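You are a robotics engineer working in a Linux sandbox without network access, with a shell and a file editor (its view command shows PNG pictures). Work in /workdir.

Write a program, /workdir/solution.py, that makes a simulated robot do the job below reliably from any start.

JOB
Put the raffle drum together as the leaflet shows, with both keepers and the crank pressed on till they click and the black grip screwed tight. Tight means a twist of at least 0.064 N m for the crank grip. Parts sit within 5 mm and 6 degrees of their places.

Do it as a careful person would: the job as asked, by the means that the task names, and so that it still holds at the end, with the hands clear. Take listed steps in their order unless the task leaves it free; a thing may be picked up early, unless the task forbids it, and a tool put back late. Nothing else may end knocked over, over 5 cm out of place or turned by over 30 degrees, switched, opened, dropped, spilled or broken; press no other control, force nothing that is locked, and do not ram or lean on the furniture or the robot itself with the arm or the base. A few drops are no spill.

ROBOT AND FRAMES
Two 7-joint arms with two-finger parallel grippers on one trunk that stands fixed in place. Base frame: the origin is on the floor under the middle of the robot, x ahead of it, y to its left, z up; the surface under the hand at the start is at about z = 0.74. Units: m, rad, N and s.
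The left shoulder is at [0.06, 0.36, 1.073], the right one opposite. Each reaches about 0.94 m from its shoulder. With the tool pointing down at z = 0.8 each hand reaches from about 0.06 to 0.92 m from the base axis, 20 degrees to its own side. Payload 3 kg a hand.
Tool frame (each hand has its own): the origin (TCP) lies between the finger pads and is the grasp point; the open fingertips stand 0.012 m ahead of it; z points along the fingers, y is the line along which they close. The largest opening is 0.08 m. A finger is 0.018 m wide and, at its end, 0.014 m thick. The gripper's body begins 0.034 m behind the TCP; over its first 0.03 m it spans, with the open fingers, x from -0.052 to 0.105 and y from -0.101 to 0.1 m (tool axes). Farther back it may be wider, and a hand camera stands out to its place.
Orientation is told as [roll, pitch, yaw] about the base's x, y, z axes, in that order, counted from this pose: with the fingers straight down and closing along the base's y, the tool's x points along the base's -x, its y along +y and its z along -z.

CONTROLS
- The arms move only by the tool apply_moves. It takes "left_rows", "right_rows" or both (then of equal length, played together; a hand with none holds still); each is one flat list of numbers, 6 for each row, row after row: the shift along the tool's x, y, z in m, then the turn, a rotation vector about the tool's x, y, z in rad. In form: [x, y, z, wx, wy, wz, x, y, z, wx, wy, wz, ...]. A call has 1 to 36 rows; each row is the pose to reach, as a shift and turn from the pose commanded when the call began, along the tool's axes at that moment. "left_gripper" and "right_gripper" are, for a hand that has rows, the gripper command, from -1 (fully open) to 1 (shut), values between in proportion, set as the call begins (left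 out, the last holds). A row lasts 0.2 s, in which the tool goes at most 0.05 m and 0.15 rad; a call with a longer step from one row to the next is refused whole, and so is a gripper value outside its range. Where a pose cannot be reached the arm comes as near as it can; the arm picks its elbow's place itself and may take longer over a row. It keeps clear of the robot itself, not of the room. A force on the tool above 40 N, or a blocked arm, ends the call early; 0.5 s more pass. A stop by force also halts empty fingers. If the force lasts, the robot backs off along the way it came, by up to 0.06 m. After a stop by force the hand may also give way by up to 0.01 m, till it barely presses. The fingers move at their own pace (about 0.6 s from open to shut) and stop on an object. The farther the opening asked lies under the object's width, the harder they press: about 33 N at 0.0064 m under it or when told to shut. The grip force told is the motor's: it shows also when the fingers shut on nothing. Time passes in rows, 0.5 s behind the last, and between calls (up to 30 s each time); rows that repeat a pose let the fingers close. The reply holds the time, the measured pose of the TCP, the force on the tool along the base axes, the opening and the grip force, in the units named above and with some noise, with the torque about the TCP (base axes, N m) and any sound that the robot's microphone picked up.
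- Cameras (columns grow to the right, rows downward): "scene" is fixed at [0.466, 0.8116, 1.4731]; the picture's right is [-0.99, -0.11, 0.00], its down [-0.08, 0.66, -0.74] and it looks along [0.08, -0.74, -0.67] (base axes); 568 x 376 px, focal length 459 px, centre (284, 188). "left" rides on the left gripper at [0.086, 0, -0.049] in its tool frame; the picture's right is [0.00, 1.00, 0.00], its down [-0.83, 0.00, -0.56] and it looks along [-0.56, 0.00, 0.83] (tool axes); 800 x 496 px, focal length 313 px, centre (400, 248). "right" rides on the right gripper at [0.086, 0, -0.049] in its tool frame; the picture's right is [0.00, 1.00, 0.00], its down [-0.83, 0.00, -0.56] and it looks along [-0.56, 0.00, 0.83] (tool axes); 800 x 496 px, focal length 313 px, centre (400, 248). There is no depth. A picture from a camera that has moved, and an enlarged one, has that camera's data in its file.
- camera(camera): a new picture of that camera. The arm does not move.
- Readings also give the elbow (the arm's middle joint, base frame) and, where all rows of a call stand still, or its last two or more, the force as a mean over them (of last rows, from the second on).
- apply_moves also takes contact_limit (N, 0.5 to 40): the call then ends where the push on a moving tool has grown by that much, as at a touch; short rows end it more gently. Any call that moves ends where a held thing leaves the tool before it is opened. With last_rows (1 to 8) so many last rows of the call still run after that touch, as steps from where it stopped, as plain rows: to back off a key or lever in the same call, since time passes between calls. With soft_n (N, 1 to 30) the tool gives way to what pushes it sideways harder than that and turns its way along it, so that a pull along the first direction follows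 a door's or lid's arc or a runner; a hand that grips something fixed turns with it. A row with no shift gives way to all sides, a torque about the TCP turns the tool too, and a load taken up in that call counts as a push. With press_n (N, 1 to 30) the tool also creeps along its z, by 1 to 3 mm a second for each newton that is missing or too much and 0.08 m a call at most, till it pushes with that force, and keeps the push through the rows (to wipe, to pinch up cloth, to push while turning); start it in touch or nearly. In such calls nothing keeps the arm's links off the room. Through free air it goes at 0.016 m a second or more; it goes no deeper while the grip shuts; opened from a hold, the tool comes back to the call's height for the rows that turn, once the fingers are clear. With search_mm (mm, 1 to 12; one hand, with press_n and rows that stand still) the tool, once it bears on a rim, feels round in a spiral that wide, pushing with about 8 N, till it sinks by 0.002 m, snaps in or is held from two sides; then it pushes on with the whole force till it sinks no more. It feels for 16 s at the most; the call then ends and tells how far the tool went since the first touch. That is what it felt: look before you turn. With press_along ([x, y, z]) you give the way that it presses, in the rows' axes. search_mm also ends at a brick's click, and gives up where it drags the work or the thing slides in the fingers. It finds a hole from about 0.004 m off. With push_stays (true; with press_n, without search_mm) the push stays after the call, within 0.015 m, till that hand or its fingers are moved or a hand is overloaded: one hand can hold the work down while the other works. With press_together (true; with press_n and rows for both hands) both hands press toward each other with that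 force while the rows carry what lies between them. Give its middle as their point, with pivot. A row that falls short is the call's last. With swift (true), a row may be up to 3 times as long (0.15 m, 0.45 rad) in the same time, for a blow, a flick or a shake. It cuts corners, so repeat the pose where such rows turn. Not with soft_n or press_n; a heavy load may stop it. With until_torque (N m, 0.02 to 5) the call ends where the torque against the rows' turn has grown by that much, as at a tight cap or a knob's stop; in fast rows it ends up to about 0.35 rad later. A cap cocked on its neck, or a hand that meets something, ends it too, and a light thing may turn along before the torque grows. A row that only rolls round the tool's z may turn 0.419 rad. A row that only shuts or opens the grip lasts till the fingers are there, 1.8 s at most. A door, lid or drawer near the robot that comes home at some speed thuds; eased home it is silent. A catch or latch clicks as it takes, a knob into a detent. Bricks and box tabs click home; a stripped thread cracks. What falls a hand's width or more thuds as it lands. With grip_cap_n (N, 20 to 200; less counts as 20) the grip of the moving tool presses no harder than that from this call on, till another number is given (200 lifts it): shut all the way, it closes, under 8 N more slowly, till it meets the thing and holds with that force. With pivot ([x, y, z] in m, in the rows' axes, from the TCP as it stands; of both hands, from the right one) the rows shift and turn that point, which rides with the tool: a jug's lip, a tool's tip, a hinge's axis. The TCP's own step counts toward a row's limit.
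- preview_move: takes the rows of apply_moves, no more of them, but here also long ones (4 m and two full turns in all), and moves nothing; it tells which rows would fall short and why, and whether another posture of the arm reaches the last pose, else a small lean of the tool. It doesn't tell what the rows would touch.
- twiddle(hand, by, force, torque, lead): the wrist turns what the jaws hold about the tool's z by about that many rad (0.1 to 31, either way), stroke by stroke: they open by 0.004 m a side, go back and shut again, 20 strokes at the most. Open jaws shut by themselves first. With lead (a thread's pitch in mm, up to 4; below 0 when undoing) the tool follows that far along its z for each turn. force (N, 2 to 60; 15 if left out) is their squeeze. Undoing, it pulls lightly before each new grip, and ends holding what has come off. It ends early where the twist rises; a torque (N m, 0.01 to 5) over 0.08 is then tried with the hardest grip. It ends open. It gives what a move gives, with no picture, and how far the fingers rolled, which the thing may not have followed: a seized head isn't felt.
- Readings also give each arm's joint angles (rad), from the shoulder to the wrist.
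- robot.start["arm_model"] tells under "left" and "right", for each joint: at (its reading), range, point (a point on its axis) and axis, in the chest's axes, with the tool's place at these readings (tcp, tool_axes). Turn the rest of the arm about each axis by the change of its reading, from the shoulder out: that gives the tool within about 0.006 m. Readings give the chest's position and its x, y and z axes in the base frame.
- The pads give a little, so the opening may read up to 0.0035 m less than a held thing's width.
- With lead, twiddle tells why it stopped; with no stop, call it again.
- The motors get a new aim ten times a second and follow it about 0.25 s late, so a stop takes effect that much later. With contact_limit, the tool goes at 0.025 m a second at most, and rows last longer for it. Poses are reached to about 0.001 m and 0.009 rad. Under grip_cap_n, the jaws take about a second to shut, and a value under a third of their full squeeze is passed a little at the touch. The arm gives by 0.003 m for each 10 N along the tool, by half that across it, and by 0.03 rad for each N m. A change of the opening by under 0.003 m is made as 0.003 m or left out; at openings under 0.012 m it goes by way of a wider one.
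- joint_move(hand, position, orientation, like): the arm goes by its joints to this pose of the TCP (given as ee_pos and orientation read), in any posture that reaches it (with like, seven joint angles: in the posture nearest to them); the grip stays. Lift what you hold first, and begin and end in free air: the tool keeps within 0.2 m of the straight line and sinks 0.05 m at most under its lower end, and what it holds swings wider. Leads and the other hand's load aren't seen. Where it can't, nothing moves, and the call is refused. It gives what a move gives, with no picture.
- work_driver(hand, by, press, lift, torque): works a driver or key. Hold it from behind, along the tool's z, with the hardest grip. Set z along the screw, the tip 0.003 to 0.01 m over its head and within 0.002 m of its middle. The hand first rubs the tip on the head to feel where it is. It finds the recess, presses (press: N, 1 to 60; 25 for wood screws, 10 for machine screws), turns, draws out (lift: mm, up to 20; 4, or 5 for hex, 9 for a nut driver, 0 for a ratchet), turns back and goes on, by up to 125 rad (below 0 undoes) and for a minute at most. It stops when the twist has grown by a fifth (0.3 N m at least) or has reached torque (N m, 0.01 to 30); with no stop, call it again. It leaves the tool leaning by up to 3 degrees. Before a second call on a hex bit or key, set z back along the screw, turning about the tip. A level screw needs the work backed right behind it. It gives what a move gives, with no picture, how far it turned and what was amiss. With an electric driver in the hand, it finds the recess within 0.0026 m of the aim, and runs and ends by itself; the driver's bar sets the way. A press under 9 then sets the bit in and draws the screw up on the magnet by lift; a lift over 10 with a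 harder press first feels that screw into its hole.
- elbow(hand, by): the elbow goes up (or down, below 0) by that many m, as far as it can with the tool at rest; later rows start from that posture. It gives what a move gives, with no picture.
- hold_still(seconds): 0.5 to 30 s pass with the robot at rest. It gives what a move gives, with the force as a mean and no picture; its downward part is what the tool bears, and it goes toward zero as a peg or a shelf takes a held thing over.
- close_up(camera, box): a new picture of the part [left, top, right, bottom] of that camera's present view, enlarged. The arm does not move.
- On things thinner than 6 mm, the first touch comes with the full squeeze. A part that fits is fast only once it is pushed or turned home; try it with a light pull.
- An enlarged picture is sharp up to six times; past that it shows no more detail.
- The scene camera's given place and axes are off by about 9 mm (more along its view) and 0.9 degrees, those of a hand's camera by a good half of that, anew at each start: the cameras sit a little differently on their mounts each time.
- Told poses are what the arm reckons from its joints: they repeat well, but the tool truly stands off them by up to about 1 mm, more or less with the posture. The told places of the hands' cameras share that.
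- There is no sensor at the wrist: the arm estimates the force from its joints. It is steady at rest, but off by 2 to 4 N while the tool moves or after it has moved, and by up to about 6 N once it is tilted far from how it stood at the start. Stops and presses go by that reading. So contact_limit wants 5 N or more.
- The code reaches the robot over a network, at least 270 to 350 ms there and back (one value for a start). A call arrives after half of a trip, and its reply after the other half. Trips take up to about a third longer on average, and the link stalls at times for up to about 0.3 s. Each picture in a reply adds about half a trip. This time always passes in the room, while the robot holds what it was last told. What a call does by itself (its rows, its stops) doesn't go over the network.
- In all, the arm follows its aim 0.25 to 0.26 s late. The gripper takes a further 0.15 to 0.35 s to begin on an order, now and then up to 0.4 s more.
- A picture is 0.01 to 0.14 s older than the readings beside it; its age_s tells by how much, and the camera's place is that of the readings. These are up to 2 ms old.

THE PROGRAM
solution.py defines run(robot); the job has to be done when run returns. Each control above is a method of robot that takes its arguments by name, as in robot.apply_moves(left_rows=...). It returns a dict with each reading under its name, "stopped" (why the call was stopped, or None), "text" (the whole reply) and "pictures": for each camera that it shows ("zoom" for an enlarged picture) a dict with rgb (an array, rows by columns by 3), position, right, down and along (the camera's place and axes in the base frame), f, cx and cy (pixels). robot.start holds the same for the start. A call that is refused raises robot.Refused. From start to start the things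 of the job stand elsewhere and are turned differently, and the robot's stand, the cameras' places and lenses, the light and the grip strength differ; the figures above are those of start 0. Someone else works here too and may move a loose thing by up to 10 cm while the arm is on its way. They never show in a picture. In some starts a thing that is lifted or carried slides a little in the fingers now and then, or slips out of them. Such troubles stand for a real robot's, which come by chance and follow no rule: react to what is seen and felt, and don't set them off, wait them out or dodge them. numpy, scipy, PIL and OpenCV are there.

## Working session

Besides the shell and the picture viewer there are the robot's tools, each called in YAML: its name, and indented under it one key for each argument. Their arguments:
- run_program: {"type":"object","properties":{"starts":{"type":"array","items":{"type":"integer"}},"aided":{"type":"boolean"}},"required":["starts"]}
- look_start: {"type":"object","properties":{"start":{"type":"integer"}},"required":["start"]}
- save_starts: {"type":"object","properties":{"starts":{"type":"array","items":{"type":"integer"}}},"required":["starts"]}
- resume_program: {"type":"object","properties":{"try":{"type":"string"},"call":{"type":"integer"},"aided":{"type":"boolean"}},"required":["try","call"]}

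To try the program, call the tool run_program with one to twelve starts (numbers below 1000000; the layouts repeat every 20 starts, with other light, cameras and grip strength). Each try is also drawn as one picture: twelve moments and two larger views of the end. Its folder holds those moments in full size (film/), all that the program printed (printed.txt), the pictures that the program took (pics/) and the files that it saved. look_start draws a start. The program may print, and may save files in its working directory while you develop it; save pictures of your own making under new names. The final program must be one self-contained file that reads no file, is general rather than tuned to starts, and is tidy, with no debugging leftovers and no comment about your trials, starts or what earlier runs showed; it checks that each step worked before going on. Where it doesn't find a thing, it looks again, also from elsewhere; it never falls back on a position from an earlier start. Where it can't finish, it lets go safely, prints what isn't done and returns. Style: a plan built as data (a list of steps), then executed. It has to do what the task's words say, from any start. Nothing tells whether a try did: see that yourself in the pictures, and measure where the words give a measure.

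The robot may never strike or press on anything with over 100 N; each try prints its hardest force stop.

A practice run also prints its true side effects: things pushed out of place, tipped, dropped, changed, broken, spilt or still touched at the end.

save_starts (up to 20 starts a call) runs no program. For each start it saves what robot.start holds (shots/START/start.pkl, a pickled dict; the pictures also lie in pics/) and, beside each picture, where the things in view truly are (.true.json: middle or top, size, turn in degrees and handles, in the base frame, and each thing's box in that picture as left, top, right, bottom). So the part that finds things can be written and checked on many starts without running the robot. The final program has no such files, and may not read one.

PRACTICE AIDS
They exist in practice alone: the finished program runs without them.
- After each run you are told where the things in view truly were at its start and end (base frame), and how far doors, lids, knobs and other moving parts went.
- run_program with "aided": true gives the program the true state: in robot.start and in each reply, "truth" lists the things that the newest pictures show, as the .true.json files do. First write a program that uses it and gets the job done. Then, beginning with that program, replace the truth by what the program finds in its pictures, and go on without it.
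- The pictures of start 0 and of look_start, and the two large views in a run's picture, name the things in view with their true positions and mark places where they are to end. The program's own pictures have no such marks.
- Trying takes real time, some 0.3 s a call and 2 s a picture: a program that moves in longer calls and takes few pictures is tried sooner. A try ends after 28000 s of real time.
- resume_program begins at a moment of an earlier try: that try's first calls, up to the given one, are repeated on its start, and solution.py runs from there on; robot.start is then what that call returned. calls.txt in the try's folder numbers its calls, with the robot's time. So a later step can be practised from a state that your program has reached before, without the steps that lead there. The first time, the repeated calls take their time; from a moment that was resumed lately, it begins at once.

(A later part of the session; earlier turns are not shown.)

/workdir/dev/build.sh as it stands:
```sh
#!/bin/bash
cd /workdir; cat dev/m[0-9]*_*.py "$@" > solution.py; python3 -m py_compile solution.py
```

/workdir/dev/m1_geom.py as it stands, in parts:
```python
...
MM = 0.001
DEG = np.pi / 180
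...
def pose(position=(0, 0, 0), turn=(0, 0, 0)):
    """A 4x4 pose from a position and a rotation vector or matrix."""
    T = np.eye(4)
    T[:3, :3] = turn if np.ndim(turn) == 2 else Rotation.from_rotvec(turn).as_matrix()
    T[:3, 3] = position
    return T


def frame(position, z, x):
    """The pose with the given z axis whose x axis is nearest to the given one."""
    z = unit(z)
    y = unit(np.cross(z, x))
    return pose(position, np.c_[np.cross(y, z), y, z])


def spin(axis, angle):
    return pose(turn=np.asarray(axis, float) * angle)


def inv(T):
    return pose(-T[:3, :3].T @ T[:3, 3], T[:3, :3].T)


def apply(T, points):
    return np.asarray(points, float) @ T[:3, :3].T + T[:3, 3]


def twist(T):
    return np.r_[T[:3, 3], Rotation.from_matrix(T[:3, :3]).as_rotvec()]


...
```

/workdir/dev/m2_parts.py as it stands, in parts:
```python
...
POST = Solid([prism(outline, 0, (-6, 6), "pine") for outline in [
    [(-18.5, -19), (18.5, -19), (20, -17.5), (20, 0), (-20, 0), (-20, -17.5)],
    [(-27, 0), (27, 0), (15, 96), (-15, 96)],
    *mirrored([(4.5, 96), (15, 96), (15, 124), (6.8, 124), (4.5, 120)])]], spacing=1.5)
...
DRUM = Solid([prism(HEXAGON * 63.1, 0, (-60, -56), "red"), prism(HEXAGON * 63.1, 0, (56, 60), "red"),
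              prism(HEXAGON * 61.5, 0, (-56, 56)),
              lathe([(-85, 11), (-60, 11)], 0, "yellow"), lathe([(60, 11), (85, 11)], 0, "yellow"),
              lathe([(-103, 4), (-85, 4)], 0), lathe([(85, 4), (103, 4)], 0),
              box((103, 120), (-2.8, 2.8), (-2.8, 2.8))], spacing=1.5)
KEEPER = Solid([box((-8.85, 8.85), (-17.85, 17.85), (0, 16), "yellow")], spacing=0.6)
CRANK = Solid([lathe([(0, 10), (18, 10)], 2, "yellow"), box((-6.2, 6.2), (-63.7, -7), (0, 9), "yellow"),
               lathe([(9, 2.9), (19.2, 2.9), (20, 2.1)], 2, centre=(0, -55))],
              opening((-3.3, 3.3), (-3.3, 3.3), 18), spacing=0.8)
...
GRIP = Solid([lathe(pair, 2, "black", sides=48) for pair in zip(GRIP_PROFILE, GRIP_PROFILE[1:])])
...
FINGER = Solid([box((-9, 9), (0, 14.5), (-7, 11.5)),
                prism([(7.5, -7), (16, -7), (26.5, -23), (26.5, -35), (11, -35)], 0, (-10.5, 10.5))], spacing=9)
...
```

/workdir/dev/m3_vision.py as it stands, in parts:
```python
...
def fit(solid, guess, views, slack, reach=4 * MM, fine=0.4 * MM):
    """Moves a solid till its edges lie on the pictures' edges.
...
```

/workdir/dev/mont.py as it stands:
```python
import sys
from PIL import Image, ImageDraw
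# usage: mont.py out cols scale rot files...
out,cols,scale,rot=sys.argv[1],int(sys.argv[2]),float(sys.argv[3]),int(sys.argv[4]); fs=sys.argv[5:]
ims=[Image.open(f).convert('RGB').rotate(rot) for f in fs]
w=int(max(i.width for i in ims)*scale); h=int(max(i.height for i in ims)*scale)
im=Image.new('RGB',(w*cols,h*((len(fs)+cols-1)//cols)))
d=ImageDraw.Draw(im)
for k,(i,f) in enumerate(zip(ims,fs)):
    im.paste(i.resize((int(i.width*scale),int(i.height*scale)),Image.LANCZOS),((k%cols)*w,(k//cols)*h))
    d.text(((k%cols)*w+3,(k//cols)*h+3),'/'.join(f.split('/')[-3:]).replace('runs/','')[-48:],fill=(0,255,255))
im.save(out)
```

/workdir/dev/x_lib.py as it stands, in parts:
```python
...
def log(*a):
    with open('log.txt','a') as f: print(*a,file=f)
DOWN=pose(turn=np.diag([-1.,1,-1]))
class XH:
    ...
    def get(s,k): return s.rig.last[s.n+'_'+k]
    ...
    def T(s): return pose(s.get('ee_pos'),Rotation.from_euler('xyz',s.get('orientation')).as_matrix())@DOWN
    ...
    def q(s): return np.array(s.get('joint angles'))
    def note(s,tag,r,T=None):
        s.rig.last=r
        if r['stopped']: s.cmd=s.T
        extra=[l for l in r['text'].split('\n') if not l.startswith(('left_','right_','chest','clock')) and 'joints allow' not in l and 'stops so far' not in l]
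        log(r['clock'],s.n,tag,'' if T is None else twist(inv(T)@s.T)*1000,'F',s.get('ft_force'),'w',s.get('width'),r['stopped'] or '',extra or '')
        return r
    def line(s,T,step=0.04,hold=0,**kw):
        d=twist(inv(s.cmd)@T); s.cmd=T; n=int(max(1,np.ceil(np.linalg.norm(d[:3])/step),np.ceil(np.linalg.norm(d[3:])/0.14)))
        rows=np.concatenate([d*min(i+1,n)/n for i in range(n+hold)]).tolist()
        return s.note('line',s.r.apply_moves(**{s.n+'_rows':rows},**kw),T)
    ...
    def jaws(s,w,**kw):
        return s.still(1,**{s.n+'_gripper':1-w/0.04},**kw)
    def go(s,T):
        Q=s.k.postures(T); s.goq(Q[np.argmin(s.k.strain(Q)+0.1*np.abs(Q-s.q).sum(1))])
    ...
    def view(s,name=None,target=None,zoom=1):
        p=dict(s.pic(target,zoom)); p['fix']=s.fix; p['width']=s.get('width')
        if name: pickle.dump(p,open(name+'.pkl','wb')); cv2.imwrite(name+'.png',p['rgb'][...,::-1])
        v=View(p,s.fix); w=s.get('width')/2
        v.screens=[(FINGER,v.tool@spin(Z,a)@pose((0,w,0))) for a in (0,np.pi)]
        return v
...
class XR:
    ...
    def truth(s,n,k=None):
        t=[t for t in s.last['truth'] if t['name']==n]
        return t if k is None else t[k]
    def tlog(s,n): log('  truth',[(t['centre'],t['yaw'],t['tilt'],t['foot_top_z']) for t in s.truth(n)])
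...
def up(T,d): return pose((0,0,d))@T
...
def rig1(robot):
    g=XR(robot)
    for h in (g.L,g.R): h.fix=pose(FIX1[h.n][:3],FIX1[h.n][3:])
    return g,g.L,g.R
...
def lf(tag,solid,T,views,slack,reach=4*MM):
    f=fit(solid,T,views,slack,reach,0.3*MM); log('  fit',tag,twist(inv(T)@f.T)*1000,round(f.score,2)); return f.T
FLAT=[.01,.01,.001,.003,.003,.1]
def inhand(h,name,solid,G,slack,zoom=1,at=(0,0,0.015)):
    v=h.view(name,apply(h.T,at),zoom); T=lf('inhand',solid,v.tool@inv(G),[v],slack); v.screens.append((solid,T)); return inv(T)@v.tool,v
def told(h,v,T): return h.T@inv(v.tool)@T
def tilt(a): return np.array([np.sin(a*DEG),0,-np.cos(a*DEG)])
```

```bash
cd /workdir && grep  "RES\|search\|truth" runs/013_start1/log.txt | cut -c1-260 | tr -s ' '; tail -4 runs/013_start1/log.txt
```

```text
RES x0 -2.5 0 [-1.9 0.2 12.7] [-2.2, 1.2, 5.7]
RES x1 -2.0 0 [-1.1 -0.1 12.6] [-2.6, 0.2, 5.6]
RES x2 -1.5 0 [-1.1 0.1 12.4] [-2.3, 0.5, 5.3]
RES x3 -1.0 0 [-1.2 0.1 8.8] [0.2, 0.1, -0.9]
RES x4 -0.5 0 [-0.4 0.4 8.6] [-0.5, -0.4, -0.3]
RES x5 0.0 0 [-0.4 0.2 8.8] [-1.0, -0.2, -0.8]
RES x6 0.5 0 [ 0.5 -0.4 9. ] [0.1, -0.4, -1.1]
RES x7 1.0 0 [1.1 0.3 8.7] [0.4, -0.8, -0.8]
RES x8 1.5 0 [ 1.6 -0.2 9.1] [0.1, 0.0, -1.4]
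RES x9 2.0 0 [ 1.7 -0.2 9.2] [0.2, -0.2, -1.4]
RES x10 2.5 0 [2.6 0.1 8.8] [-1.1, -0.3, -0.8]
RES y0 0.75 -2.0 [ 0.6 -1.3 12.5] [-1.4, 0.7, 4.2]
RES y1 0.75 -1.5 [ 1.1 -1.4 12.6] [-2.0, 0.1, 4.8]
RES y2 0.75 -1.0 [ 0.7 -0.8 8.9] [-0.9, -0.8, -1.7]
RES y3 0.75 -0.5 [ 0.8 -1. 8.8] [-0.5, 0.7, -1.8]
RES y4 0.75 0.0 [ 0.4 -0.1 8.5] [-1.5, 0.4, -1.5]
RES y5 0.75 0.5 [0.9 0.2 9.2] [-1.1, 0.1, -1.3]
RES y6 0.75 1.0 [0.5 0.7 8.6] [-2.0, -0.4, -1.5]
RES y7 0.75 1.5 [0.9 1. 8.4] [-1.9, 0.0, -2.0]
RES y8 0.75 2.0 [ 0.8 2. 12.6] [-2.6, 0.1, 5.0]
332.1 left still {'press_n': 8, 'search_mm': 5} [ 3.8 1.31 10.2 0. 0. 18. ] F [-2.1, -0.2, 0.0] w 0.0355 stopped in row 3 (left hand): it sank and bears again, or is held from two sides; the commanded pose is now the measured one ['the left tool went
RES search 2 0 [-0.9 1.1 2.9]
 truth [([0.53, 0.115, 0.888], -91.0, 0, [0.88, 0.896]), ([0.405, 0.166, 0.748], 127.0, 0, [0.74, 0.756])]
 truth [([0.529, 0.115, 0.819], 90.0, 0, [0.747, 0.89]), ([0.528, -0.07, 0.819], 90.0, 0, [0.747, 0.89])]
333.9 left RES hold F [-2.0, -0.2, -0.1] w 0.0355 
RES [-1. 1.1 2.9]
355.3 left still {'press_n': 8, 'search_mm': 5} [ 3.62 2.88 10.6 -4. -5. -0.01] F [-3.7, -1.3, 9.0] w 0.0355 ['the left tool went since the first touch: [0.0026, 0.0048, 0.0006]']
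RES search -2 1 [-5. 4. 3.2]
 truth [([0.532, 0.12, 0.889], -90.0, 0, [0.881, 0.897]), ([0.405, 0.166, 0.748], 127.0, 0, [0.74, 0.756])]
 truth [([0.53, 0.117, 0.819], 90.0, 3, [0.747, 0.892]), ([0.528, -0.068, 0.819], 90.0, 2, [0.747, 0.89])]
357.2 left RES hold F [-3.5, -1.3, 8.7] w 0.0355 
RES [-5.1 4.1 3.1]
373.0 left still {'press_n': 8, 'search_mm': 5} [ 2.11 2.69 11.9 8.02 0.02 10. ] F [-1.4, 0.4, 0.8] w 0.0355 stopped in row 3 (left hand): it sank and bears again, or is held from two sides; the commanded pose is now the measured one ['the left tool went 
RES search 0 -2 [-0.9 1.1 2.7]
 truth [([0.53, 0.115, 0.888], -90.0, 0, [0.88, 0.896]), ([0.405, 0.166, 0.748], 127.0, 0, [0.74, 0.756])]
 truth [([0.529, 0.115, 0.819], 90.0, 0, [0.747, 0.89]), ([0.528, -0.07, 0.819], 90.0, 1, [0.747, 0.89])]
374.9 left RES hold F [-1.4, 0.6, 0.4] w 0.0355 
RES [-1. 1.1 2.7]
  truth [([0.529, 0.115, 0.819], 90.0, 0, [0.747, 0.89]), ([0.528, -0.07, 0.819], 90.0, 1, [0.747, 0.89])]
374.9 left RES hold  F [-1.4, 0.6, 0.4] w 0.0355  
RES [-1.   1.1  2.7]
375.9 left line [ 0.2  -0.59  1.1   0.    2.   -0.01] F [-1.2, -1.1, -1.6] w 0.0355  
```

```bash
cd /workdir
cat > dev/x7.py <<'E'
def run(robot):
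    g,L,R=rig1(robot)
    B=pose((0.518,0.022,0.74),Z*-90*DEG)
    S=B@pose((-0.092,0.010,0.156)); G=frame((0,0,0.0115),-Z,-X)
    L.jaws(0); L.go(up(S@G,0.04))
    for d in (2,-2,-5,-8,-11,-14):
        r=L.line(up(S@G,d*MM),step=0.004)
        if 'heard' in r['text']: log(r.keys()); break
    L.line(up(S@G,0.08)); g.tlog('brass keeper'); L.jaws(0.04); L.go(pose((0.4,0.33,1.05))@DOWN)
    P=pose((0.392,0.079,0.74),Z*-2.19); G=frame((0,0,0.016),-Z,-Y)
    R.go(up(P@G,0.2)); R.jaws(0.035); R.line(up(P@G,0.07)); v=R.view('c0',apply(P,CRANK.centre),2); P=told(R,v,lf('crank',CRANK,P,[v],FLAT))
    R.line(P@G); R.jaws(0); R.line(up(P@G,0.2)); P=pose((0.43,-0.2,0.74),Z*150*DEG); R.go(up(P@G,0.2)); R.line(up(P@G,0.01)); R.line(P@G,step=0.004); R.jaws(0.035); R.line(up(P@G,0.15))
    G=frame((0,0,0.017),-Z,Y)
    R.go(up(P@G,0.15)); R.line(up(P@G,0.07)); v=R.view('c1',apply(P,CRANK.centre),2); P=told(R,v,lf('crank',CRANK,P,[v],FLAT))
    R.line(P@G); R.jaws(0); R.line(up(P@G,0.2))
    D=B@pose((0,0.010,0.126)); GH=frame((-0.0725,0,0.007),tilt(22),-X)
    L.go(D@GH@pose((0,0,-0.08))); v=L.view('h0'); D1=told(L,v,lf('drum',DRUM,D,[v],[.002,.001,.001,.1,.005,.01]))
    L.line(D1@GH@pose((0,0,-0.02))); L.line(D1@GH,step=0.005); L.view('h1'); L.jaws(0); L.view('h2'); g.tlog('ticket drum')
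    ON=frame((0.103,0,0),X,Y)
    R.go(up(D@ON@pose((0,0,0.06))@G,0.08)); R.line(D@ON@pose((0,0,0.035))@G)
    G1,v=inhand(R,'c2',CRANK,G,[.0005,.001,.001,.03,.01,.05],2.5,(0,0,0.03)); D2=told(R,v,lf('drum',DRUM,D,[v],[.002,.001,.001,.1,.005,.01]))
    for d in (20,15,10,5,2,0,-2,-4,-6,-8,-10,-12,-14,-16,-18,-20,-22,-24):
        r=R.line(D2@ON@pose((0,0,d*MM))@G1,step=0.002); log(d,L.get('ft_force'),L.get('ee_pos'))
        if 'heard' in r['text'] or R.get('ft_force')[1]<-30: break
    g.tlog('drum crank'); g.tlog('ticket drum'); g.tlog('raffle base'); g.tlog('forked post')
    R.line(D2@ON@G1,step=0.003); R.view('c3'); g.tlog('drum crank'); g.tlog('ticket drum')
    L.jaws(0.04); L.line(D1@GH@pose((0,0,-0.04)))
    R.line(R.cmd@spin(Z,-np.pi/2)); log(R.q); g.tlog('drum crank')
    if R.q[6]>1: R.line(R.cmd@spin(Z,np.pi/2)); R.line(R.cmd@spin(Z,np.pi/2)); R.line(R.cmd@spin(Z,np.pi/2))
    else: R.line(R.cmd@spin(Z,-np.pi/2))
    log(R.q); g.tlog('drum crank'); g.tlog('raffle base'); L.view('h3')
    R.jaws(0.035); R.line(R.cmd@pose((0,0,-0.04))); g.tlog('drum crank')
    for i in range(3): R.note('hold',robot.hold_still(seconds=10)); g.tlog('drum crank')
    L.view('h4')
E
dev/build.sh dev/x_lib.py dev/x7.py; tail -1 runs/012_start1/calls.txt
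```

```text
172 270.7 s joint_move
```

resume_program:
  try: "012_start1"
  call: 172
  aided: true

```text
start 1: the program ran to its end; ended at 402 s after 63 calls; force stops 0; side effects: none; picture: runs/014_start1/film.png
truly, at the start (base frame, m): raffle base middle [0.518, 0.022, 0.753], turned -90.0 degrees; forked post middle [0.576, -0.153, 0.746], turned 2.0 degrees; forked post middle [0.675, -0.262, 0.746], turned 6.0 degrees; ticket drum middle [0.546, 0.296, 0.795], turned 177.0 degrees; raffle sign middle [0.364, -0.052, 0.768], turned -78.0 degrees; brass keeper middle [0.388, 0.351, 0.748], turned -74.0 degrees; brass keeper middle [0.405, 0.166, 0.748], turned 127.0 degrees; drum crank middle [0.371, 0.095, 0.75], turned 144.0 degrees; crank grip middle [0.534, -0.241, 0.752], turned -127.0 degrees; sign rest middle [0.364, -0.052, 0.747], turned -78.0 degrees; leaflet middle [0.841, 0.03, 0.873], turned -94.0 degrees
truly, at the end (base frame, m): raffle base middle [0.518, 0.027, 0.753], turned -90.0 degrees; forked post middle [0.529, 0.12, 0.819], turned 90.0 degrees; forked post middle [0.528, -0.065, 0.818], turned 90.0 degrees; ticket drum middle [0.528, 0.021, 0.866], turned -180.0 degrees; raffle sign middle [0.46, 0.027, 0.78], turned -90.0 degrees; brass keeper middle [0.529, 0.121, 0.887], turned -91.0 degrees; brass keeper middle [0.528, -0.066, 0.887], turned 90.0 degrees; drum crank middle [0.519, -0.089, 0.892], turned 180.0 degrees; sign rest middle [0.364, -0.052, 0.747], turned -78.0 degrees; leaflet middle [0.841, 0.03, 0.873], turned -94.0 degrees; number card middle [0.488, 0.501, 0.754], turned -89.0 degrees
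```

```bash
cd /workdir && grep -v " go \|posture" runs/014_start1/log.txt | cut -c1-200 | tr -s ' ' | awk 'NR<10 || NR>24'
```

```text
272.2 left still {'left_gripper': 1.0} [-0.1 0.2 0.1 0. 0. 0. ] F [-0.1, -0.3, -1.0] w 0.0 
277.9 left line [ 0.2 -0.4 0.4 2. 2. 2.2] F [-1.8, 0.3, -0.8] w 0.0 
279.2 left line [-0.3 0.1 -2.5 0. 0. 2.2] F [-2.7, 0.4, 3.6] w 0.0 
280.3 left line [-0.8 0.3 -5.4 0. 0. 2.2] F [-3.5, 0.6, 9.6] w 0.0 
281.4 left line [-1. 0.3 -8.2 -1. -0. 1.2] F [-4.8, 0.8, 15.5] w 0.0 
282.5 left line [ -1.4 0.1 -10.3 -1. -0. 1.2] F [-6.5, 1.5, 20.2] w 0.0 ['heard: snap']
dict_keys(['stopped', 'text', 'clock', 'left_ee_pos', 'left_orientation', 'left_ft_force', 'left_torque', 'left_width', 'left_finger_force', 'left_joint angles', 'left_elbow', 'right_ee_pos', 'right_o
283.9 left line [ 0. -0.6 -0. 1. 0. 1.2] F [-1.2, 0.6, -0.9] w 0.0 
 truth [([0.529, 0.114, 0.887], -91.0, 0, [0.879, 0.895]), ([0.528, -0.07, 0.887], 90.0, 0, [0.879, 0.895])]
323.8 right line [ 0.12 0.43 -0.62 -1.25 2.3 3.54] F [-0.3, -1.8, 0.7] w 0.0187 
 fit drum [-0.36 0.01 0.49 -3.87 -1.24 -0.57] 0.39
329.3 left line [ 0.04 0.14 0.24 -1.28 -0.08 -3.81] F [-0.6, -0.2, -0.9] w 0.0401 
331.2 left line [-0.67 0.23 -0.79 -0.64 -2.05 2.68] F [-1.1, 0.6, 1.6] w 0.0401 
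333.2 left still {'left_gripper': 1.0} [ 0.42 -0.3 -0.28 0. 0. 0. ] F [-1.1, -0.3, 2.0] w 0.0214 
 truth [([0.528, 0.013, 0.866], 0.0, 90, [0.788, 0.944])]
339.9 right line [ 0.1 -0.1 0.2 -2.2 1.15 -1.38] F [1.8, -2.4, 4.1] w 0.019 
 fit inhand [ -0.05 0.56 0.05 2.38 -0.37 -18.2 ] 0.91
 fit drum [ 0.23 -0.32 0.19 53.44 -0.66 0.47] 0.24
343.1 right line [ 0.37 0.11 0.09 -0.41 1.98 -0.45] F [2.7, -2.4, 3.9] w 0.019 
20 [-0.1, -0.1, 2.0] [0.5279, 0.0951, 0.8749]
344.6 right line [ 0.68 -0.07 -1.61 -1.44 2.95 -0.47] F [2.4, -6.6, 5.0] w 0.019 
15 [-0.7, 2.8, 3.0] [0.528, 0.0962, 0.875]
346.1 right line [ 1.15 0.46 -4.01 -3.51 4.97 -0.48] F [1.3, -11.7, 8.3] w 0.019 
10 [-1.6, 7.7, 3.9] [0.5284, 0.0982, 0.8749]
347.6 right line [ 0.99 1.15 -7.51 -2.52 5.11 -0.48] F [-0.2, -17.7, 9.2] w 0.019 
5 [-1.6, 11.3, 4.1] [0.5284, 0.1001, 0.8751]
348.8 right line [ 1.16 1.56 -9.31 -6.5 4.77 -0.47] F [-0.1, -21.7, 9.4] w 0.019 
2 [-1.7, 13.7, 4.5] [0.5287, 0.1011, 0.8753]
350.1 right line [ 1.06 1.65 -10.41 -6.48 4.07 -0.48] F [-1.0, -25.2, 10.4] w 0.019 
0 [-1.9, 15.6, 4.7] [0.5287, 0.1016, 0.8753]
351.2 right line [ 1.14 1.85 -11.91 -8.47 3.64 -1.47] F [-0.6, -27.0, 10.8] w 0.019 
-2 [-2.2, 17.1, 5.2] [0.5287, 0.1021, 0.8754]
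352.5 right line [ 1.22 2.16 -13.11 -9.44 2.73 -1.46] F [-1.4, -29.9, 11.6] w 0.019 
-4 [-1.8, 18.6, 4.6] [0.5289, 0.103, 0.8754]
353.6 right line [ 1.19 2.56 -14.61 -7.42 2.2 -2.45] F [-1.3, -32.3, 12.0] w 0.019 
-6 [-2.2, 20.1, 5.3] [0.529, 0.1035, 0.8755]
 truth [([0.533, -0.098, 0.839], 24.0, 92, [0.801, 0.877])]
 truth [([0.53, 0.022, 0.867], 0.0, 90, [0.789, 0.944])]
 truth [([0.518, 0.022, 0.753], -90.0, 0, [0.74, 0.766])]
 truth [([0.529, 0.119, 0.819], 90.0, 4, [0.747, 0.891]), ([0.529, -0.065, 0.819], 90.0, 4, [0.747, 0.891])]
354.9 right line [ 0.92 2.24 -10.31 -9.47 3.57 -2.47] F [1.3, -23.5, 9.4] w 0.019 
 truth [([0.532, -0.099, 0.839], 27.0, 92, [0.801, 0.877])]
 truth [([0.53, 0.02, 0.867], 0.0, 90, [0.789, 0.944])]
357.0 left still {'left_gripper': 0.0} [-0.22 0.3 -0.02 -0.76 -1.01 -1.85] F [-0.2, 16.4, 4.9] w 0.0403 
358.3 left line [ 0.81 -0.46 0.61 0.34 -0.09 -4.74] F [-0.1, -1.4, -0.3] w 0.0403 
361.6 right line [-0.22 0.8 0.79 0.59 -2.29 -2.68] F [2.2, -2.1, 7.6] w 0.019 
[-0.41 0.68 0.54 2.23 1.5 1.24 -1.33]
 truth [([0.555, -0.088, 0.867], 2.0, 89, [0.855, 0.88])]
364.9 right line [-1.52 -0.06 0.78 -0.99 -7.59 -0.42] F [1.5, -2.4, 11.0] w 0.019 
[-0.45 0.7 0.59 2.23 1.48 1.22 -2.9 ]
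 truth [([0.526, -0.088, 0.893], 150.0, 88, [0.855, 0.931])]
 truth [([0.518, 0.027, 0.753], -90.0, 0, [0.74, 0.766])]
367.4 right still {'right_gripper': 0.12499999999999989} [ 0.01 -0.1 -0.1 2.98 0.26 -4.01] F [2.1, -2.0, 4.4] w 0.0348 
368.6 right line [-0.25 0.18 0.59 0.96 -0.95 3.6 ] F [3.0, 0.2, 4.4] w 0.0348 
 truth [([0.524, -0.089, 0.892], -180.0, 90, [0.854, 0.93])]
379.5 right hold F [3.1, 0.1, 4.6] w 0.0348 
 truth [([0.519, -0.089, 0.892], 180.0, 90, [0.853, 0.93])]
390.4 right hold F [3.1, 0.1, 4.6] w 0.0348 
 truth [([0.519, -0.089, 0.892], 180.0, 90, [0.853, 0.93])]
401.4 right hold F [3.1, 0.1, 4.6] w 0.0348 
 truth [([0.519, -0.089, 0.892], 180.0, 90, [0.853, 0.93])]
```

```bash
cd /workdir && python3 dev/mont.py pics/a.png 3 0.6 180 runs/014_start1/{h0,h2,c2,c3,h3,h4}.png
```

```text
(no output)
```

View /workdir/pics/a.png

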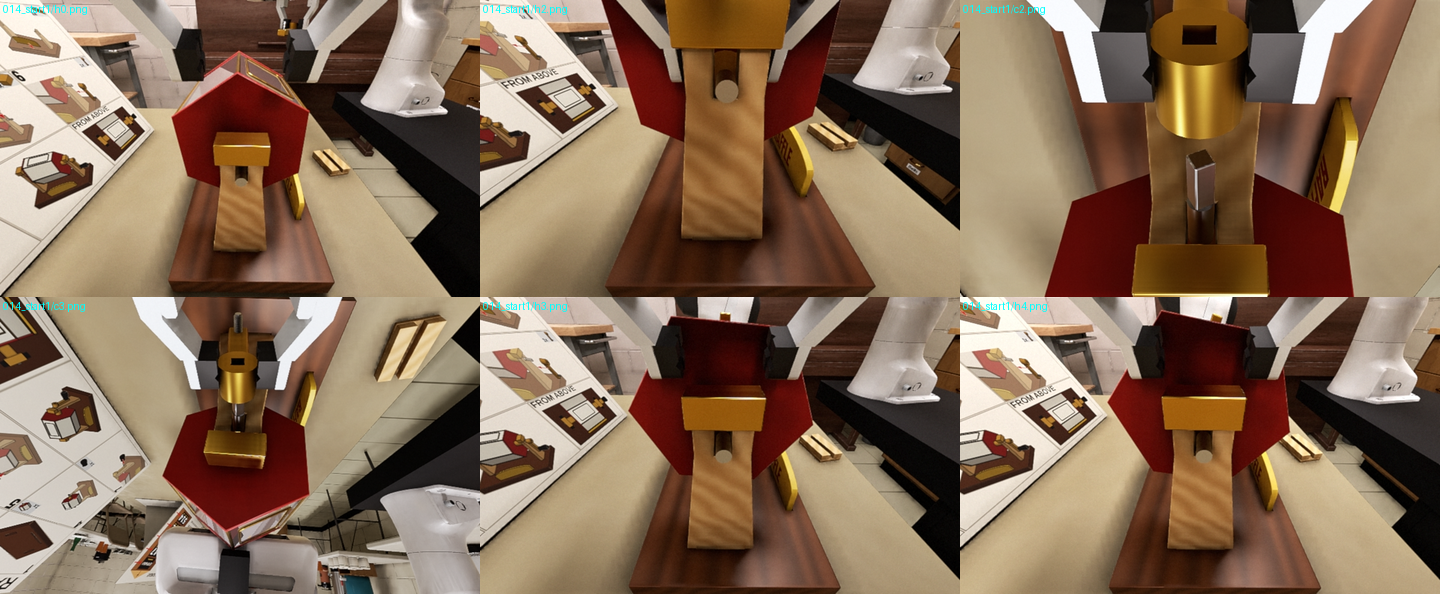

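View /workdir/runs/014_start1/film.png

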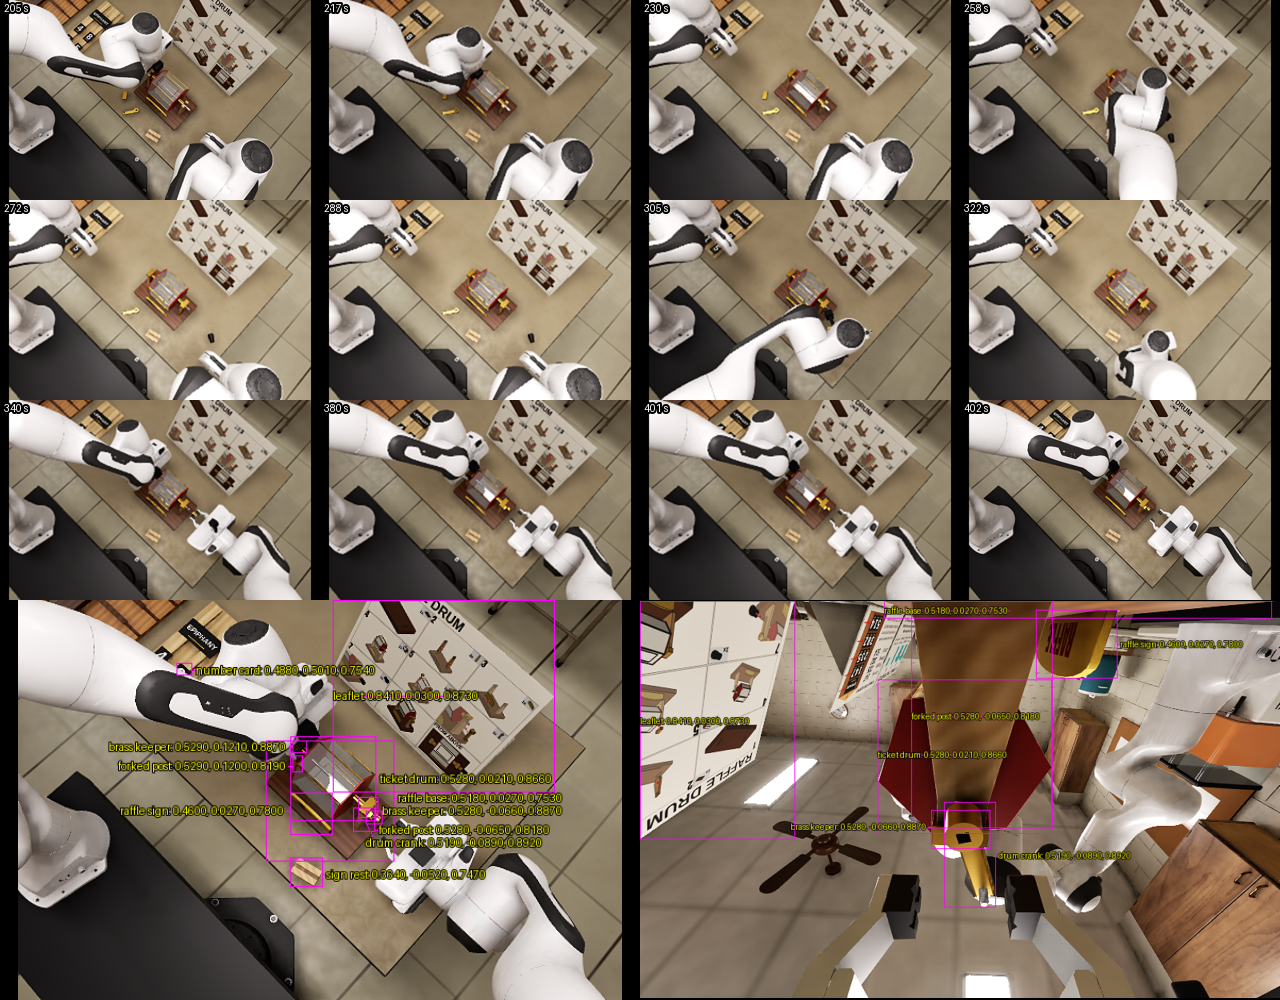

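```bash
cd /workdir; awk '$2>320 && $2<332' runs/014_start1/calls.txt | tr '\n' ';'
cat > dev/x8.py <<'E'
def drumfit(h,D,name):
    v=h.view(name); B=D@pose((0,-0.010,-0.126))
    v.screens+=[(POST,B@pose((s*0.092,0.01,0.026))) for s in (-1,1)]+[(KEEPER,B@pose((s*0.092,0.01,0.139))) for s in (-1,1)]
    f=max((fit(DRUM,D@spin(X,a*DEG),[v],[.002,.001,.001,.1,.005,.01]) for a in range(-10,50,6)),key=lambda f:f.score)
    log('  drum',twist(inv(D)@f.T)*1000,f.score); return told(h,v,f.T)
def run(robot):
    g,L,R=rig1(robot)
    B=pose((0.518,0.022,0.74),Z*-90*DEG); G=frame((0,0,0.017),-Z,Y)
    D=B@pose((0,0.010,0.126)); GH=frame((-0.0725,0,0.007),tilt(22),-X)
    L.go(D@GH@pose((0,0,-0.08))); D1=drumfit(L,D,'h0'); DL=pose(D1[:3,3],D[:3,:3])
    L.line(DL@GH@pose((0,0,-0.02))); L.line(DL@GH,step=0.005); L.jaws(0); g.tlog('ticket drum')
    ON=frame((0.103,0,0),X,Y)
    R.go(up(D1@ON@pose((0,0,0.06))@G,0.08)); R.line(D1@ON@pose((0,0,0.035))@G)
    G1,v=inhand(R,'c2',CRANK,G,[.0005,.001,.001,.03,.01,.05],2.5,(0,0,0.03)); D2=drumfit(R,D,'c2b')
    for d in (20,17,14,11,8,5,2,-1,-4,-7,-10,-13,-16,-19,-22):
        r=R.line(D2@ON@pose((0,0,d*MM))@G1,step=0.002); log('    ',d,L.get('ft_force'),L.get('ee_pos'),g.truth('ticket drum',0)['centre'][1]-g.truth('drum crank',0)['centre'][1])
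        if 'heard' in r['text'] or R.get('ft_force')[1]<-30: break
    g.tlog('drum crank'); g.tlog('ticket drum'); g.tlog('raffle base'); g.tlog('forked post')
    R.line(D2@ON@G1,step=0.003); R.view('c3',D2[:3,3]+(0,-0.11,0),4); g.tlog('drum crank'); g.tlog('ticket drum')
    L.jaws(0.04); L.line(DL@GH@pose((0,0,-0.04)))
    DR=pose(D2[:3,3],D[:3,:3])
    for a in (90,150,180):
        R.line(DR@spin(X,a*DEG)@ON@G1); log(R.q); g.tlog('drum crank')
        if a==150:
            R.jaws(0.03); g.tlog('drum crank'); robot.hold_still(seconds=3); R.jaws(0); g.tlog('drum crank')
    R.jaws(0.035); R.line(R.cmd@pose((0,0,-0.04))); g.tlog('drum crank')
    R.line(up(R.cmd,0.12)); g.tlog('drum crank')
E
dev/build.sh dev/x_lib.py dev/x8.py
```

```text
200 320.2 s apply_moves;201 321.7 s apply_moves;202 323.8 s apply_moves;203 327.3 s joint_move;204 327.7 s camera;205 329.3 s apply_moves;206 331.2 s apply_moves;207 331.6 s camera;
```

resume_program:
  try: "014_start1"
  call: 202
  aided: true

```text
start 1: the program ran to its end; ended at 380 s after 34 calls; force stops 0; side effects: none; picture: runs/015_start1/film.png
truly, at the start (base frame, m): raffle base middle [0.518, 0.022, 0.753], turned -90.0 degrees; forked post middle [0.576, -0.153, 0.746], turned 2.0 degrees; forked post middle [0.675, -0.262, 0.746], turned 6.0 degrees; ticket drum middle [0.546, 0.296, 0.795], turned 177.0 degrees; raffle sign middle [0.364, -0.052, 0.768], turned -78.0 degrees; brass keeper middle [0.388, 0.351, 0.748], turned -74.0 degrees; brass keeper middle [0.405, 0.166, 0.748], turned 127.0 degrees; drum crank middle [0.371, 0.095, 0.75], turned 144.0 degrees; crank grip middle [0.534, -0.241, 0.752], turned -127.0 degrees; sign rest middle [0.364, -0.052, 0.747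], turned -78.0 degrees; leaflet middle [0.841, 0.03, 0.873], turned -94.0 degrees
truly, at the end (base frame, m): raffle base middle [0.518, 0.022, 0.753], turned -90.0 degrees; forked post middle [0.529, 0.115, 0.818], turned 90.0 degrees; forked post middle [0.528, -0.07, 0.818], turned 90.0 degrees; ticket drum middle [0.528, 0.015, 0.866], turned 0.0 degrees; raffle sign middle [0.46, 0.023, 0.78], turned -90.0 degrees; brass keeper middle [0.529, 0.115, 0.887], turned -91.0 degrees; brass keeper middle [0.528, -0.07, 0.887], turned 91.0 degrees; drum crank middle [0.534, -0.09, 0.892], turned 0.0 degrees; sign rest middle [0.364, -0.052, 0.747], turned -78.0 degrees; leaflet middle [0.841, 0.03, 0.873], turned -94.0 degrees; number card middle [0.488, 0.501, 0.754], turned -89.0 degrees
```

```bash
cd /workdir && grep -v " go \|posture" runs/015_start1/log.txt | cut -c1-160 | tr -s ' '
```

```text
 drum [ 0.45 0.29 0.24 457.66 -8.2 -2.32] 0.84
329.8 left line [-0.73 0.02 0.51 -3.67 -0.03 -1.67] F [-1.3, -1.0, -0.5] w 0.0401 
331.6 left line [-0.48 0.12 -1.25 -5.67 -2.02 -1.67] F [-1.4, 0.4, 1.9] w 0.0401 
333.1 left still {'left_gripper': 1.0} [ 0.18 0.5 -0.07 4.25 4. -1.84] F [-1.4, 0.1, 1.9] w 0.0214 
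 truth [([0.529, 0.012, 0.866], 0.0, 90, [0.789, 0.943])]
338.7 right line [ 0.65 0.13 0.31 -1.59 -1.62 1.35] F [3.5, -1.0, 3.8] w 0.0187 
 fit inhand [-0.09 0.6 0.07 2.33 0.55 -2.55] 0.91
 drum [ 1.13 -1.02 0.22 462.72 -3.17 -2.1 ] 0.8422222222222222
342.8 right line [ 0.08 -0.21 0.01 -4.88 -1.12 7.09] F [3.0, -2.0, 3.6] w 0.019 
 20 [-1.9, 0.1, 4.5] [0.5278, 0.0942, 0.8748] 0.124
344.1 right line [ 0.35 -0.3 -0.29 -4.88 -1.14 5.1 ] F [2.8, -1.3, 3.4] w 0.019 
 17 [-1.7, 0.0, 4.2] [0.5278, 0.0942, 0.8748] 0.121
345.4 right line [ 0.5 -0.13 -0.09 -3.09 -0.24 5.09] F [2.0, -1.6, 4.3] w 0.019 
 14 [-1.9, -0.4, 4.3] [0.5279, 0.0941, 0.8748] 0.11699999999999999
346.6 right line [ 0.38 0.13 0.21 -4.88 -1.14 5.1 ] F [2.1, -2.4, 3.6] w 0.019 
 11 [-1.9, -0.2, 4.5] [0.5279, 0.0941, 0.8748] 0.113
347.9 right line [ 0.39 0.13 0.71 -3.09 -0.24 5.09] F [2.4, -3.0, 3.0] w 0.019 
 8 [-1.9, -0.3, 4.5] [0.5279, 0.094, 0.8748] 0.11
349.1 right line [ 0.36 0.21 0.31 -3.09 -0.23 7.09] F [0.8, -2.9, 3.9] w 0.019 
 5 [-1.6, -0.4, 4.4] [0.528, 0.094, 0.8748] 0.107
350.6 right line [ 0.36 0.21 -0.89 -3.3 0.64 5.08] F [1.1, -6.0, 3.8] w 0.019 
 2 [-1.9, 0.8, 4.6] [0.528, 0.0944, 0.8748] 0.106
351.9 right line [ 0.41 0.34 -2.59 -3.09 -0.29 0.09] F [0.8, -8.4, 3.9] w 0.019 
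 -1 [-2.2, 3.4, 5.2] [0.5281, 0.0956, 0.8751] 0.106
353.2 right line [ 0.18 0.56 -4.49 -2.88 -1.18 0.1 ] F [1.3, -11.7, 5.1] w 0.019 
 -4 [-2.8, 6.3, 5.6] [0.5284, 0.0971, 0.8752] 0.106
354.5 right line [ 0.05 0.83 -6.08 -3.56 -2.53 0.11] F [0.5, -14.4, 6.0] w 0.019 
 -7 [-3.1, 9.2, 5.9] [0.5284, 0.098, 0.8754] 0.106
355.9 right line [ 0.28 1.27 -7.08 0.23 -1.63 0.1 ] F [-0.9, -18.1, 10.3] w 0.019 ['heard: snap']
 -10 [-3.3, 12.3, 5.7] [0.5288, 0.0992, 0.8754] 0.105
 truth [([0.541, -0.088, 0.842], 0.0, 90, [0.805, 0.88])]
 truth [([0.529, 0.017, 0.866], 0.0, 90, [0.789, 0.943])]
 truth [([0.518, 0.022, 0.753], -90.0, 0, [0.74, 0.766])]
 truth [([0.529, 0.117, 0.819], 90.0, 2, [0.747, 0.89]), ([0.528, -0.067, 0.819], 90.0, 2, [0.747, 0.891])]
357.6 right line [ 0.14 0.43 -1.29 0.44 -2.53 0.12] F [1.4, -4.2, 5.0] w 0.019 
 truth [([0.54, -0.092, 0.842], 0.0, 90, [0.804, 0.879])]
 truth [([0.529, 0.013, 0.866], 0.0, 90, [0.789, 0.943])]
360.5 left still {'left_gripper': 0.0} [ 0.72 0. -0.61 2. -0. 0. ] F [-1.1, 0.3, -0.2] w 0.0403 
362.0 left line [ 0.5 0.22 0.06 -2.67 1.97 -1.66] F [-0.5, -0.8, -1.2] w 0.0403 
364.5 right line [-0.05 0.46 0.01 -1.65 -2.68 5.55] F [2.5, -2.4, 5.6] w 0.019 
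[-0.28 0.65 0.41 2.23 1.55 1.32 -1.26]
 truth [([0.555, -0.09, 0.866], 0.0, 90, [0.856, 0.876])]
366.9 right line [-0.19 0.11 0.01 2.81 0.33 5.74] F [2.4, -1.4, 4.0] w 0.019 
[-0.29 0.65 0.41 2.23 1.55 1.32 -2.31]
 truth [([0.542, -0.09, 0.889], 0.0, 90, [0.852, 0.926])]
368.4 right still {'right_gripper': 0.25} [ 0.26 -0.15 -0.2 -2.73 1.01 -1. ] F [2.5, -1.4, 4.2] w 0.03 
 truth [([0.552, -0.091, 0.879], 0.0, 90, [0.852, 0.905])]
373.8 right still {'right_gripper': 1.0} [ 0.09 -0.05 -0. 2. 0. 0. ] F [2.2, -1.5, 4.1] w 0.0185 
 truth [([0.547, -0.09, 0.886], 0.0, 90, [0.852, 0.92])]
375.6 right line [ 0.52 -0.19 -0.39 0.15 0.65 -4.04] F [2.1, -1.2, 3.7] w 0.0182 
[-0.29 0.65 0.42 2.23 1.55 1.32 -2.84]
 truth [([0.534, -0.09, 0.892], 0.0, 90, [0.854, 0.931])]
377.1 right still {'right_gripper': 0.12499999999999989} [-0.3 -0.1 0.1 -0. 1.28 1.81] F [2.3, -1.3, 3.7] w 0.0353 
378.3 right line [ 0.02 -0.27 -0.29 1.15 2.25 -1.25] F [2.7, -0.9, 2.9] w 0.0353 
 truth [([0.534, -0.09, 0.892], 0.0, 90, [0.854, 0.931])]
380.0 right line [ 0.12 0.83 -0.09 2.34 4.24 -0.74] F [2.4, -2.1, 3.2] w 0.0353 
 truth [([0.534, -0.09, 0.892], 0.0, 90, [0.854, 0.931])]
```

```bash
cd /workdir; tail -1 runs/015_start1/calls.txt
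python3 - <<'E'
s=open('/workdir/dev/x8.py').read()
open('/workdir/dev/x_lib.py','a').write(s[:s.index('def run')])
E
cat > dev/x9.py <<'E'
def run(robot):
    g,L,R=rig1(robot)
    B=pose((0.518,0.022,0.74),Z*-90*DEG)
    D=B@pose((0,0.010,0.126)); GH=frame((-0.0725,0,0.008),tilt(22),-X)
    L.line(up(L.cmd,0.1)); R.line(up(R.cmd,0.05)); R.go(pose((0.33,-0.42,1.05))@DOWN)
    P=pose((0.519,-0.255,0.7495),(-1.492,-0.805,-1.702)); a=P[:3,2]; P=frame(P[:3,3],a,Z)
    G=frame((0.003,0,0.005),-X,-Z)
    L.go(up(P@G,0.25)); L.line(up(P@G,0.07)); v=L.view('g0',apply(P,GRIP.centre),3); P=told(L,v,lf('grip',GRIP,P,[v],[.001,.01,.01,.2,.02,.001]))
    L.line(P@G); L.jaws(0); L.line(up(P@G,0.25)); g.tlog('crank grip')
    H=frame((0.45,-0.02,1.04),-Y,Z); L.go(H@G)
    G,v=inhand(L,'g1',GRIP,G,[.002,.0005,.002,.01,.1,.001],3); L.line(H@G); g.tlog('crank grip')
    G2=frame((0,0,0.032),-Z,-X)
    R.go(H@G2@pose((0,0,-0.07))); v=R.view('g2',apply(H,GRIP.centre),3); v.screens+=[(FINGER,L.T@spin(Z,a)@pose((0,0.01,0))) for a in (0,np.pi)]
    H1=told(R,v,lf('seen',GRIP,H,[v],[.002,.002,.002,.02,.02,.001]))
    R.line(H1@G2,step=0.02); R.jaws(0); L.jaws(0.04); L.line(up(L.cmd,0.05)); g.tlog('crank grip')
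    R.line(R.cmd@pose((0,0,-0.15)))
    G2,v=inhand(R,'g3',GRIP,G2,[.002,.0005,.002,.01,.1,.001],3)
    L.go(D@GH@pose((0,0,-0.08))); D1=drumfit(L,D,'h0'); DL=pose(D1[:3,3],D[:3,:3])
    L.line(DL@GH@pose((0,0,-0.02))); L.line(DL@GH,step=0.005); L.jaws(0); g.tlog('drum crank')
    C=D@spin(X,167*DEG)@frame((0.1025,0,0),X,Y); ON=pose((0,-0.055,0.009),Z*np.pi/2)
    R.line(up(C@ON@pose((0,0,0.035))@G2,0.06)); R.line(C@ON@pose((0,0,0.03))@G2); log(R.q)
    G2,v=inhand(R,'g4',GRIP,G2,[.002,.0005,.002,.01,.1,.001],2,(0,0,0.04)); C=told(R,v,lf('crank',CRANK,C,[v],[.002,.002,.002,.01,.01,.05]))
    for d in (13,11,9,7,5):
        R.line(C@ON@pose((0,0,d*MM))@G2,step=0.002); log('    ',d,L.get('ft_force'),g.truth('drum crank',0)['centre'][1]-g.truth('crank grip',0)['centre'][1])
        if R.get('ft_force')[1]<-7: break
    R.view('g5',apply(C@ON,(0,0,0.01)),4)
    for k in range(4):
        R.line(R.cmd@spin(Z,1.1)); log('    ',R.q[6],R.get('torque'),g.truth('drum crank',0)['centre'][1]-g.truth('crank grip',0)['centre'][1])
    for k in range(3):
        R.line(R.cmd@pose((0,0,-0.003))); log('    ',g.truth('drum crank',0)['centre'][1]-g.truth('crank grip',0)['centre'][1])
    R.line(R.cmd@pose((0,0,0.005)))
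E
dev/build.sh dev/x_lib.py dev/x9.py
```

```text
236 380.0 s apply_moves
```

resume_program:
  try: "015_start1"
  call: 236
  aided: true

```text
start 1: the program ran to its end; ended at 463 s after 46 calls; force stops 0; side effects: raffle barrel is still touched; raffle grip is still touched; picture: runs/016_start1/film.png
truly, at the start (base frame, m): raffle base middle [0.518, 0.022, 0.753], turned -90.0 degrees; forked post middle [0.576, -0.153, 0.746], turned 2.0 degrees; forked post middle [0.675, -0.262, 0.746], turned 6.0 degrees; ticket drum middle [0.546, 0.296, 0.795], turned 177.0 degrees; raffle sign middle [0.364, -0.052, 0.768], turned -78.0 degrees; brass keeper middle [0.388, 0.351, 0.748], turned -74.0 degrees; brass keeper middle [0.405, 0.166, 0.748], turned 127.0 degrees; drum crank middle [0.371, 0.095, 0.75], turned 144.0 degrees; crank grip middle [0.534, -0.241, 0.752], turned -127.0 degrees; sign rest middle [0.364, -0.052, 0.747], turned -78.0 degrees; leaflet middle [0.841, 0.03, 0.873], turned -94.0 degrees
truly, at the end (base frame, m): raffle base middle [0.518, 0.022, 0.753], turned -90.0 degrees; forked post middle [0.528, 0.114, 0.819], turned 90.0 degrees; forked post middle [0.528, -0.07, 0.818], turned 90.0 degrees; ticket drum middle [0.528, 0.014, 0.866], turned 0.0 degrees; raffle sign middle [0.46, 0.023, 0.78], turned -90.0 degrees; brass keeper middle [0.528, 0.114, 0.887], turned -91.0 degrees; brass keeper middle [0.528, -0.07, 0.887], turned 91.0 degrees; drum crank middle [0.534, -0.091, 0.892], turned 0.0 degrees; crank grip middle [0.485, -0.131, 0.968], turned 0.0 degrees; sign rest middle [0.364, -0.052, 0.747], turned -78.0 degrees; leaflet middle [0.841, 0.03, 0.873], turned -94.0 degrees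; number card middle [0.488, 0.501, 0.754], turned -89.0 degrees; number card middle [0.406, 0.501, 0.754], turned -92.0 degrees
```

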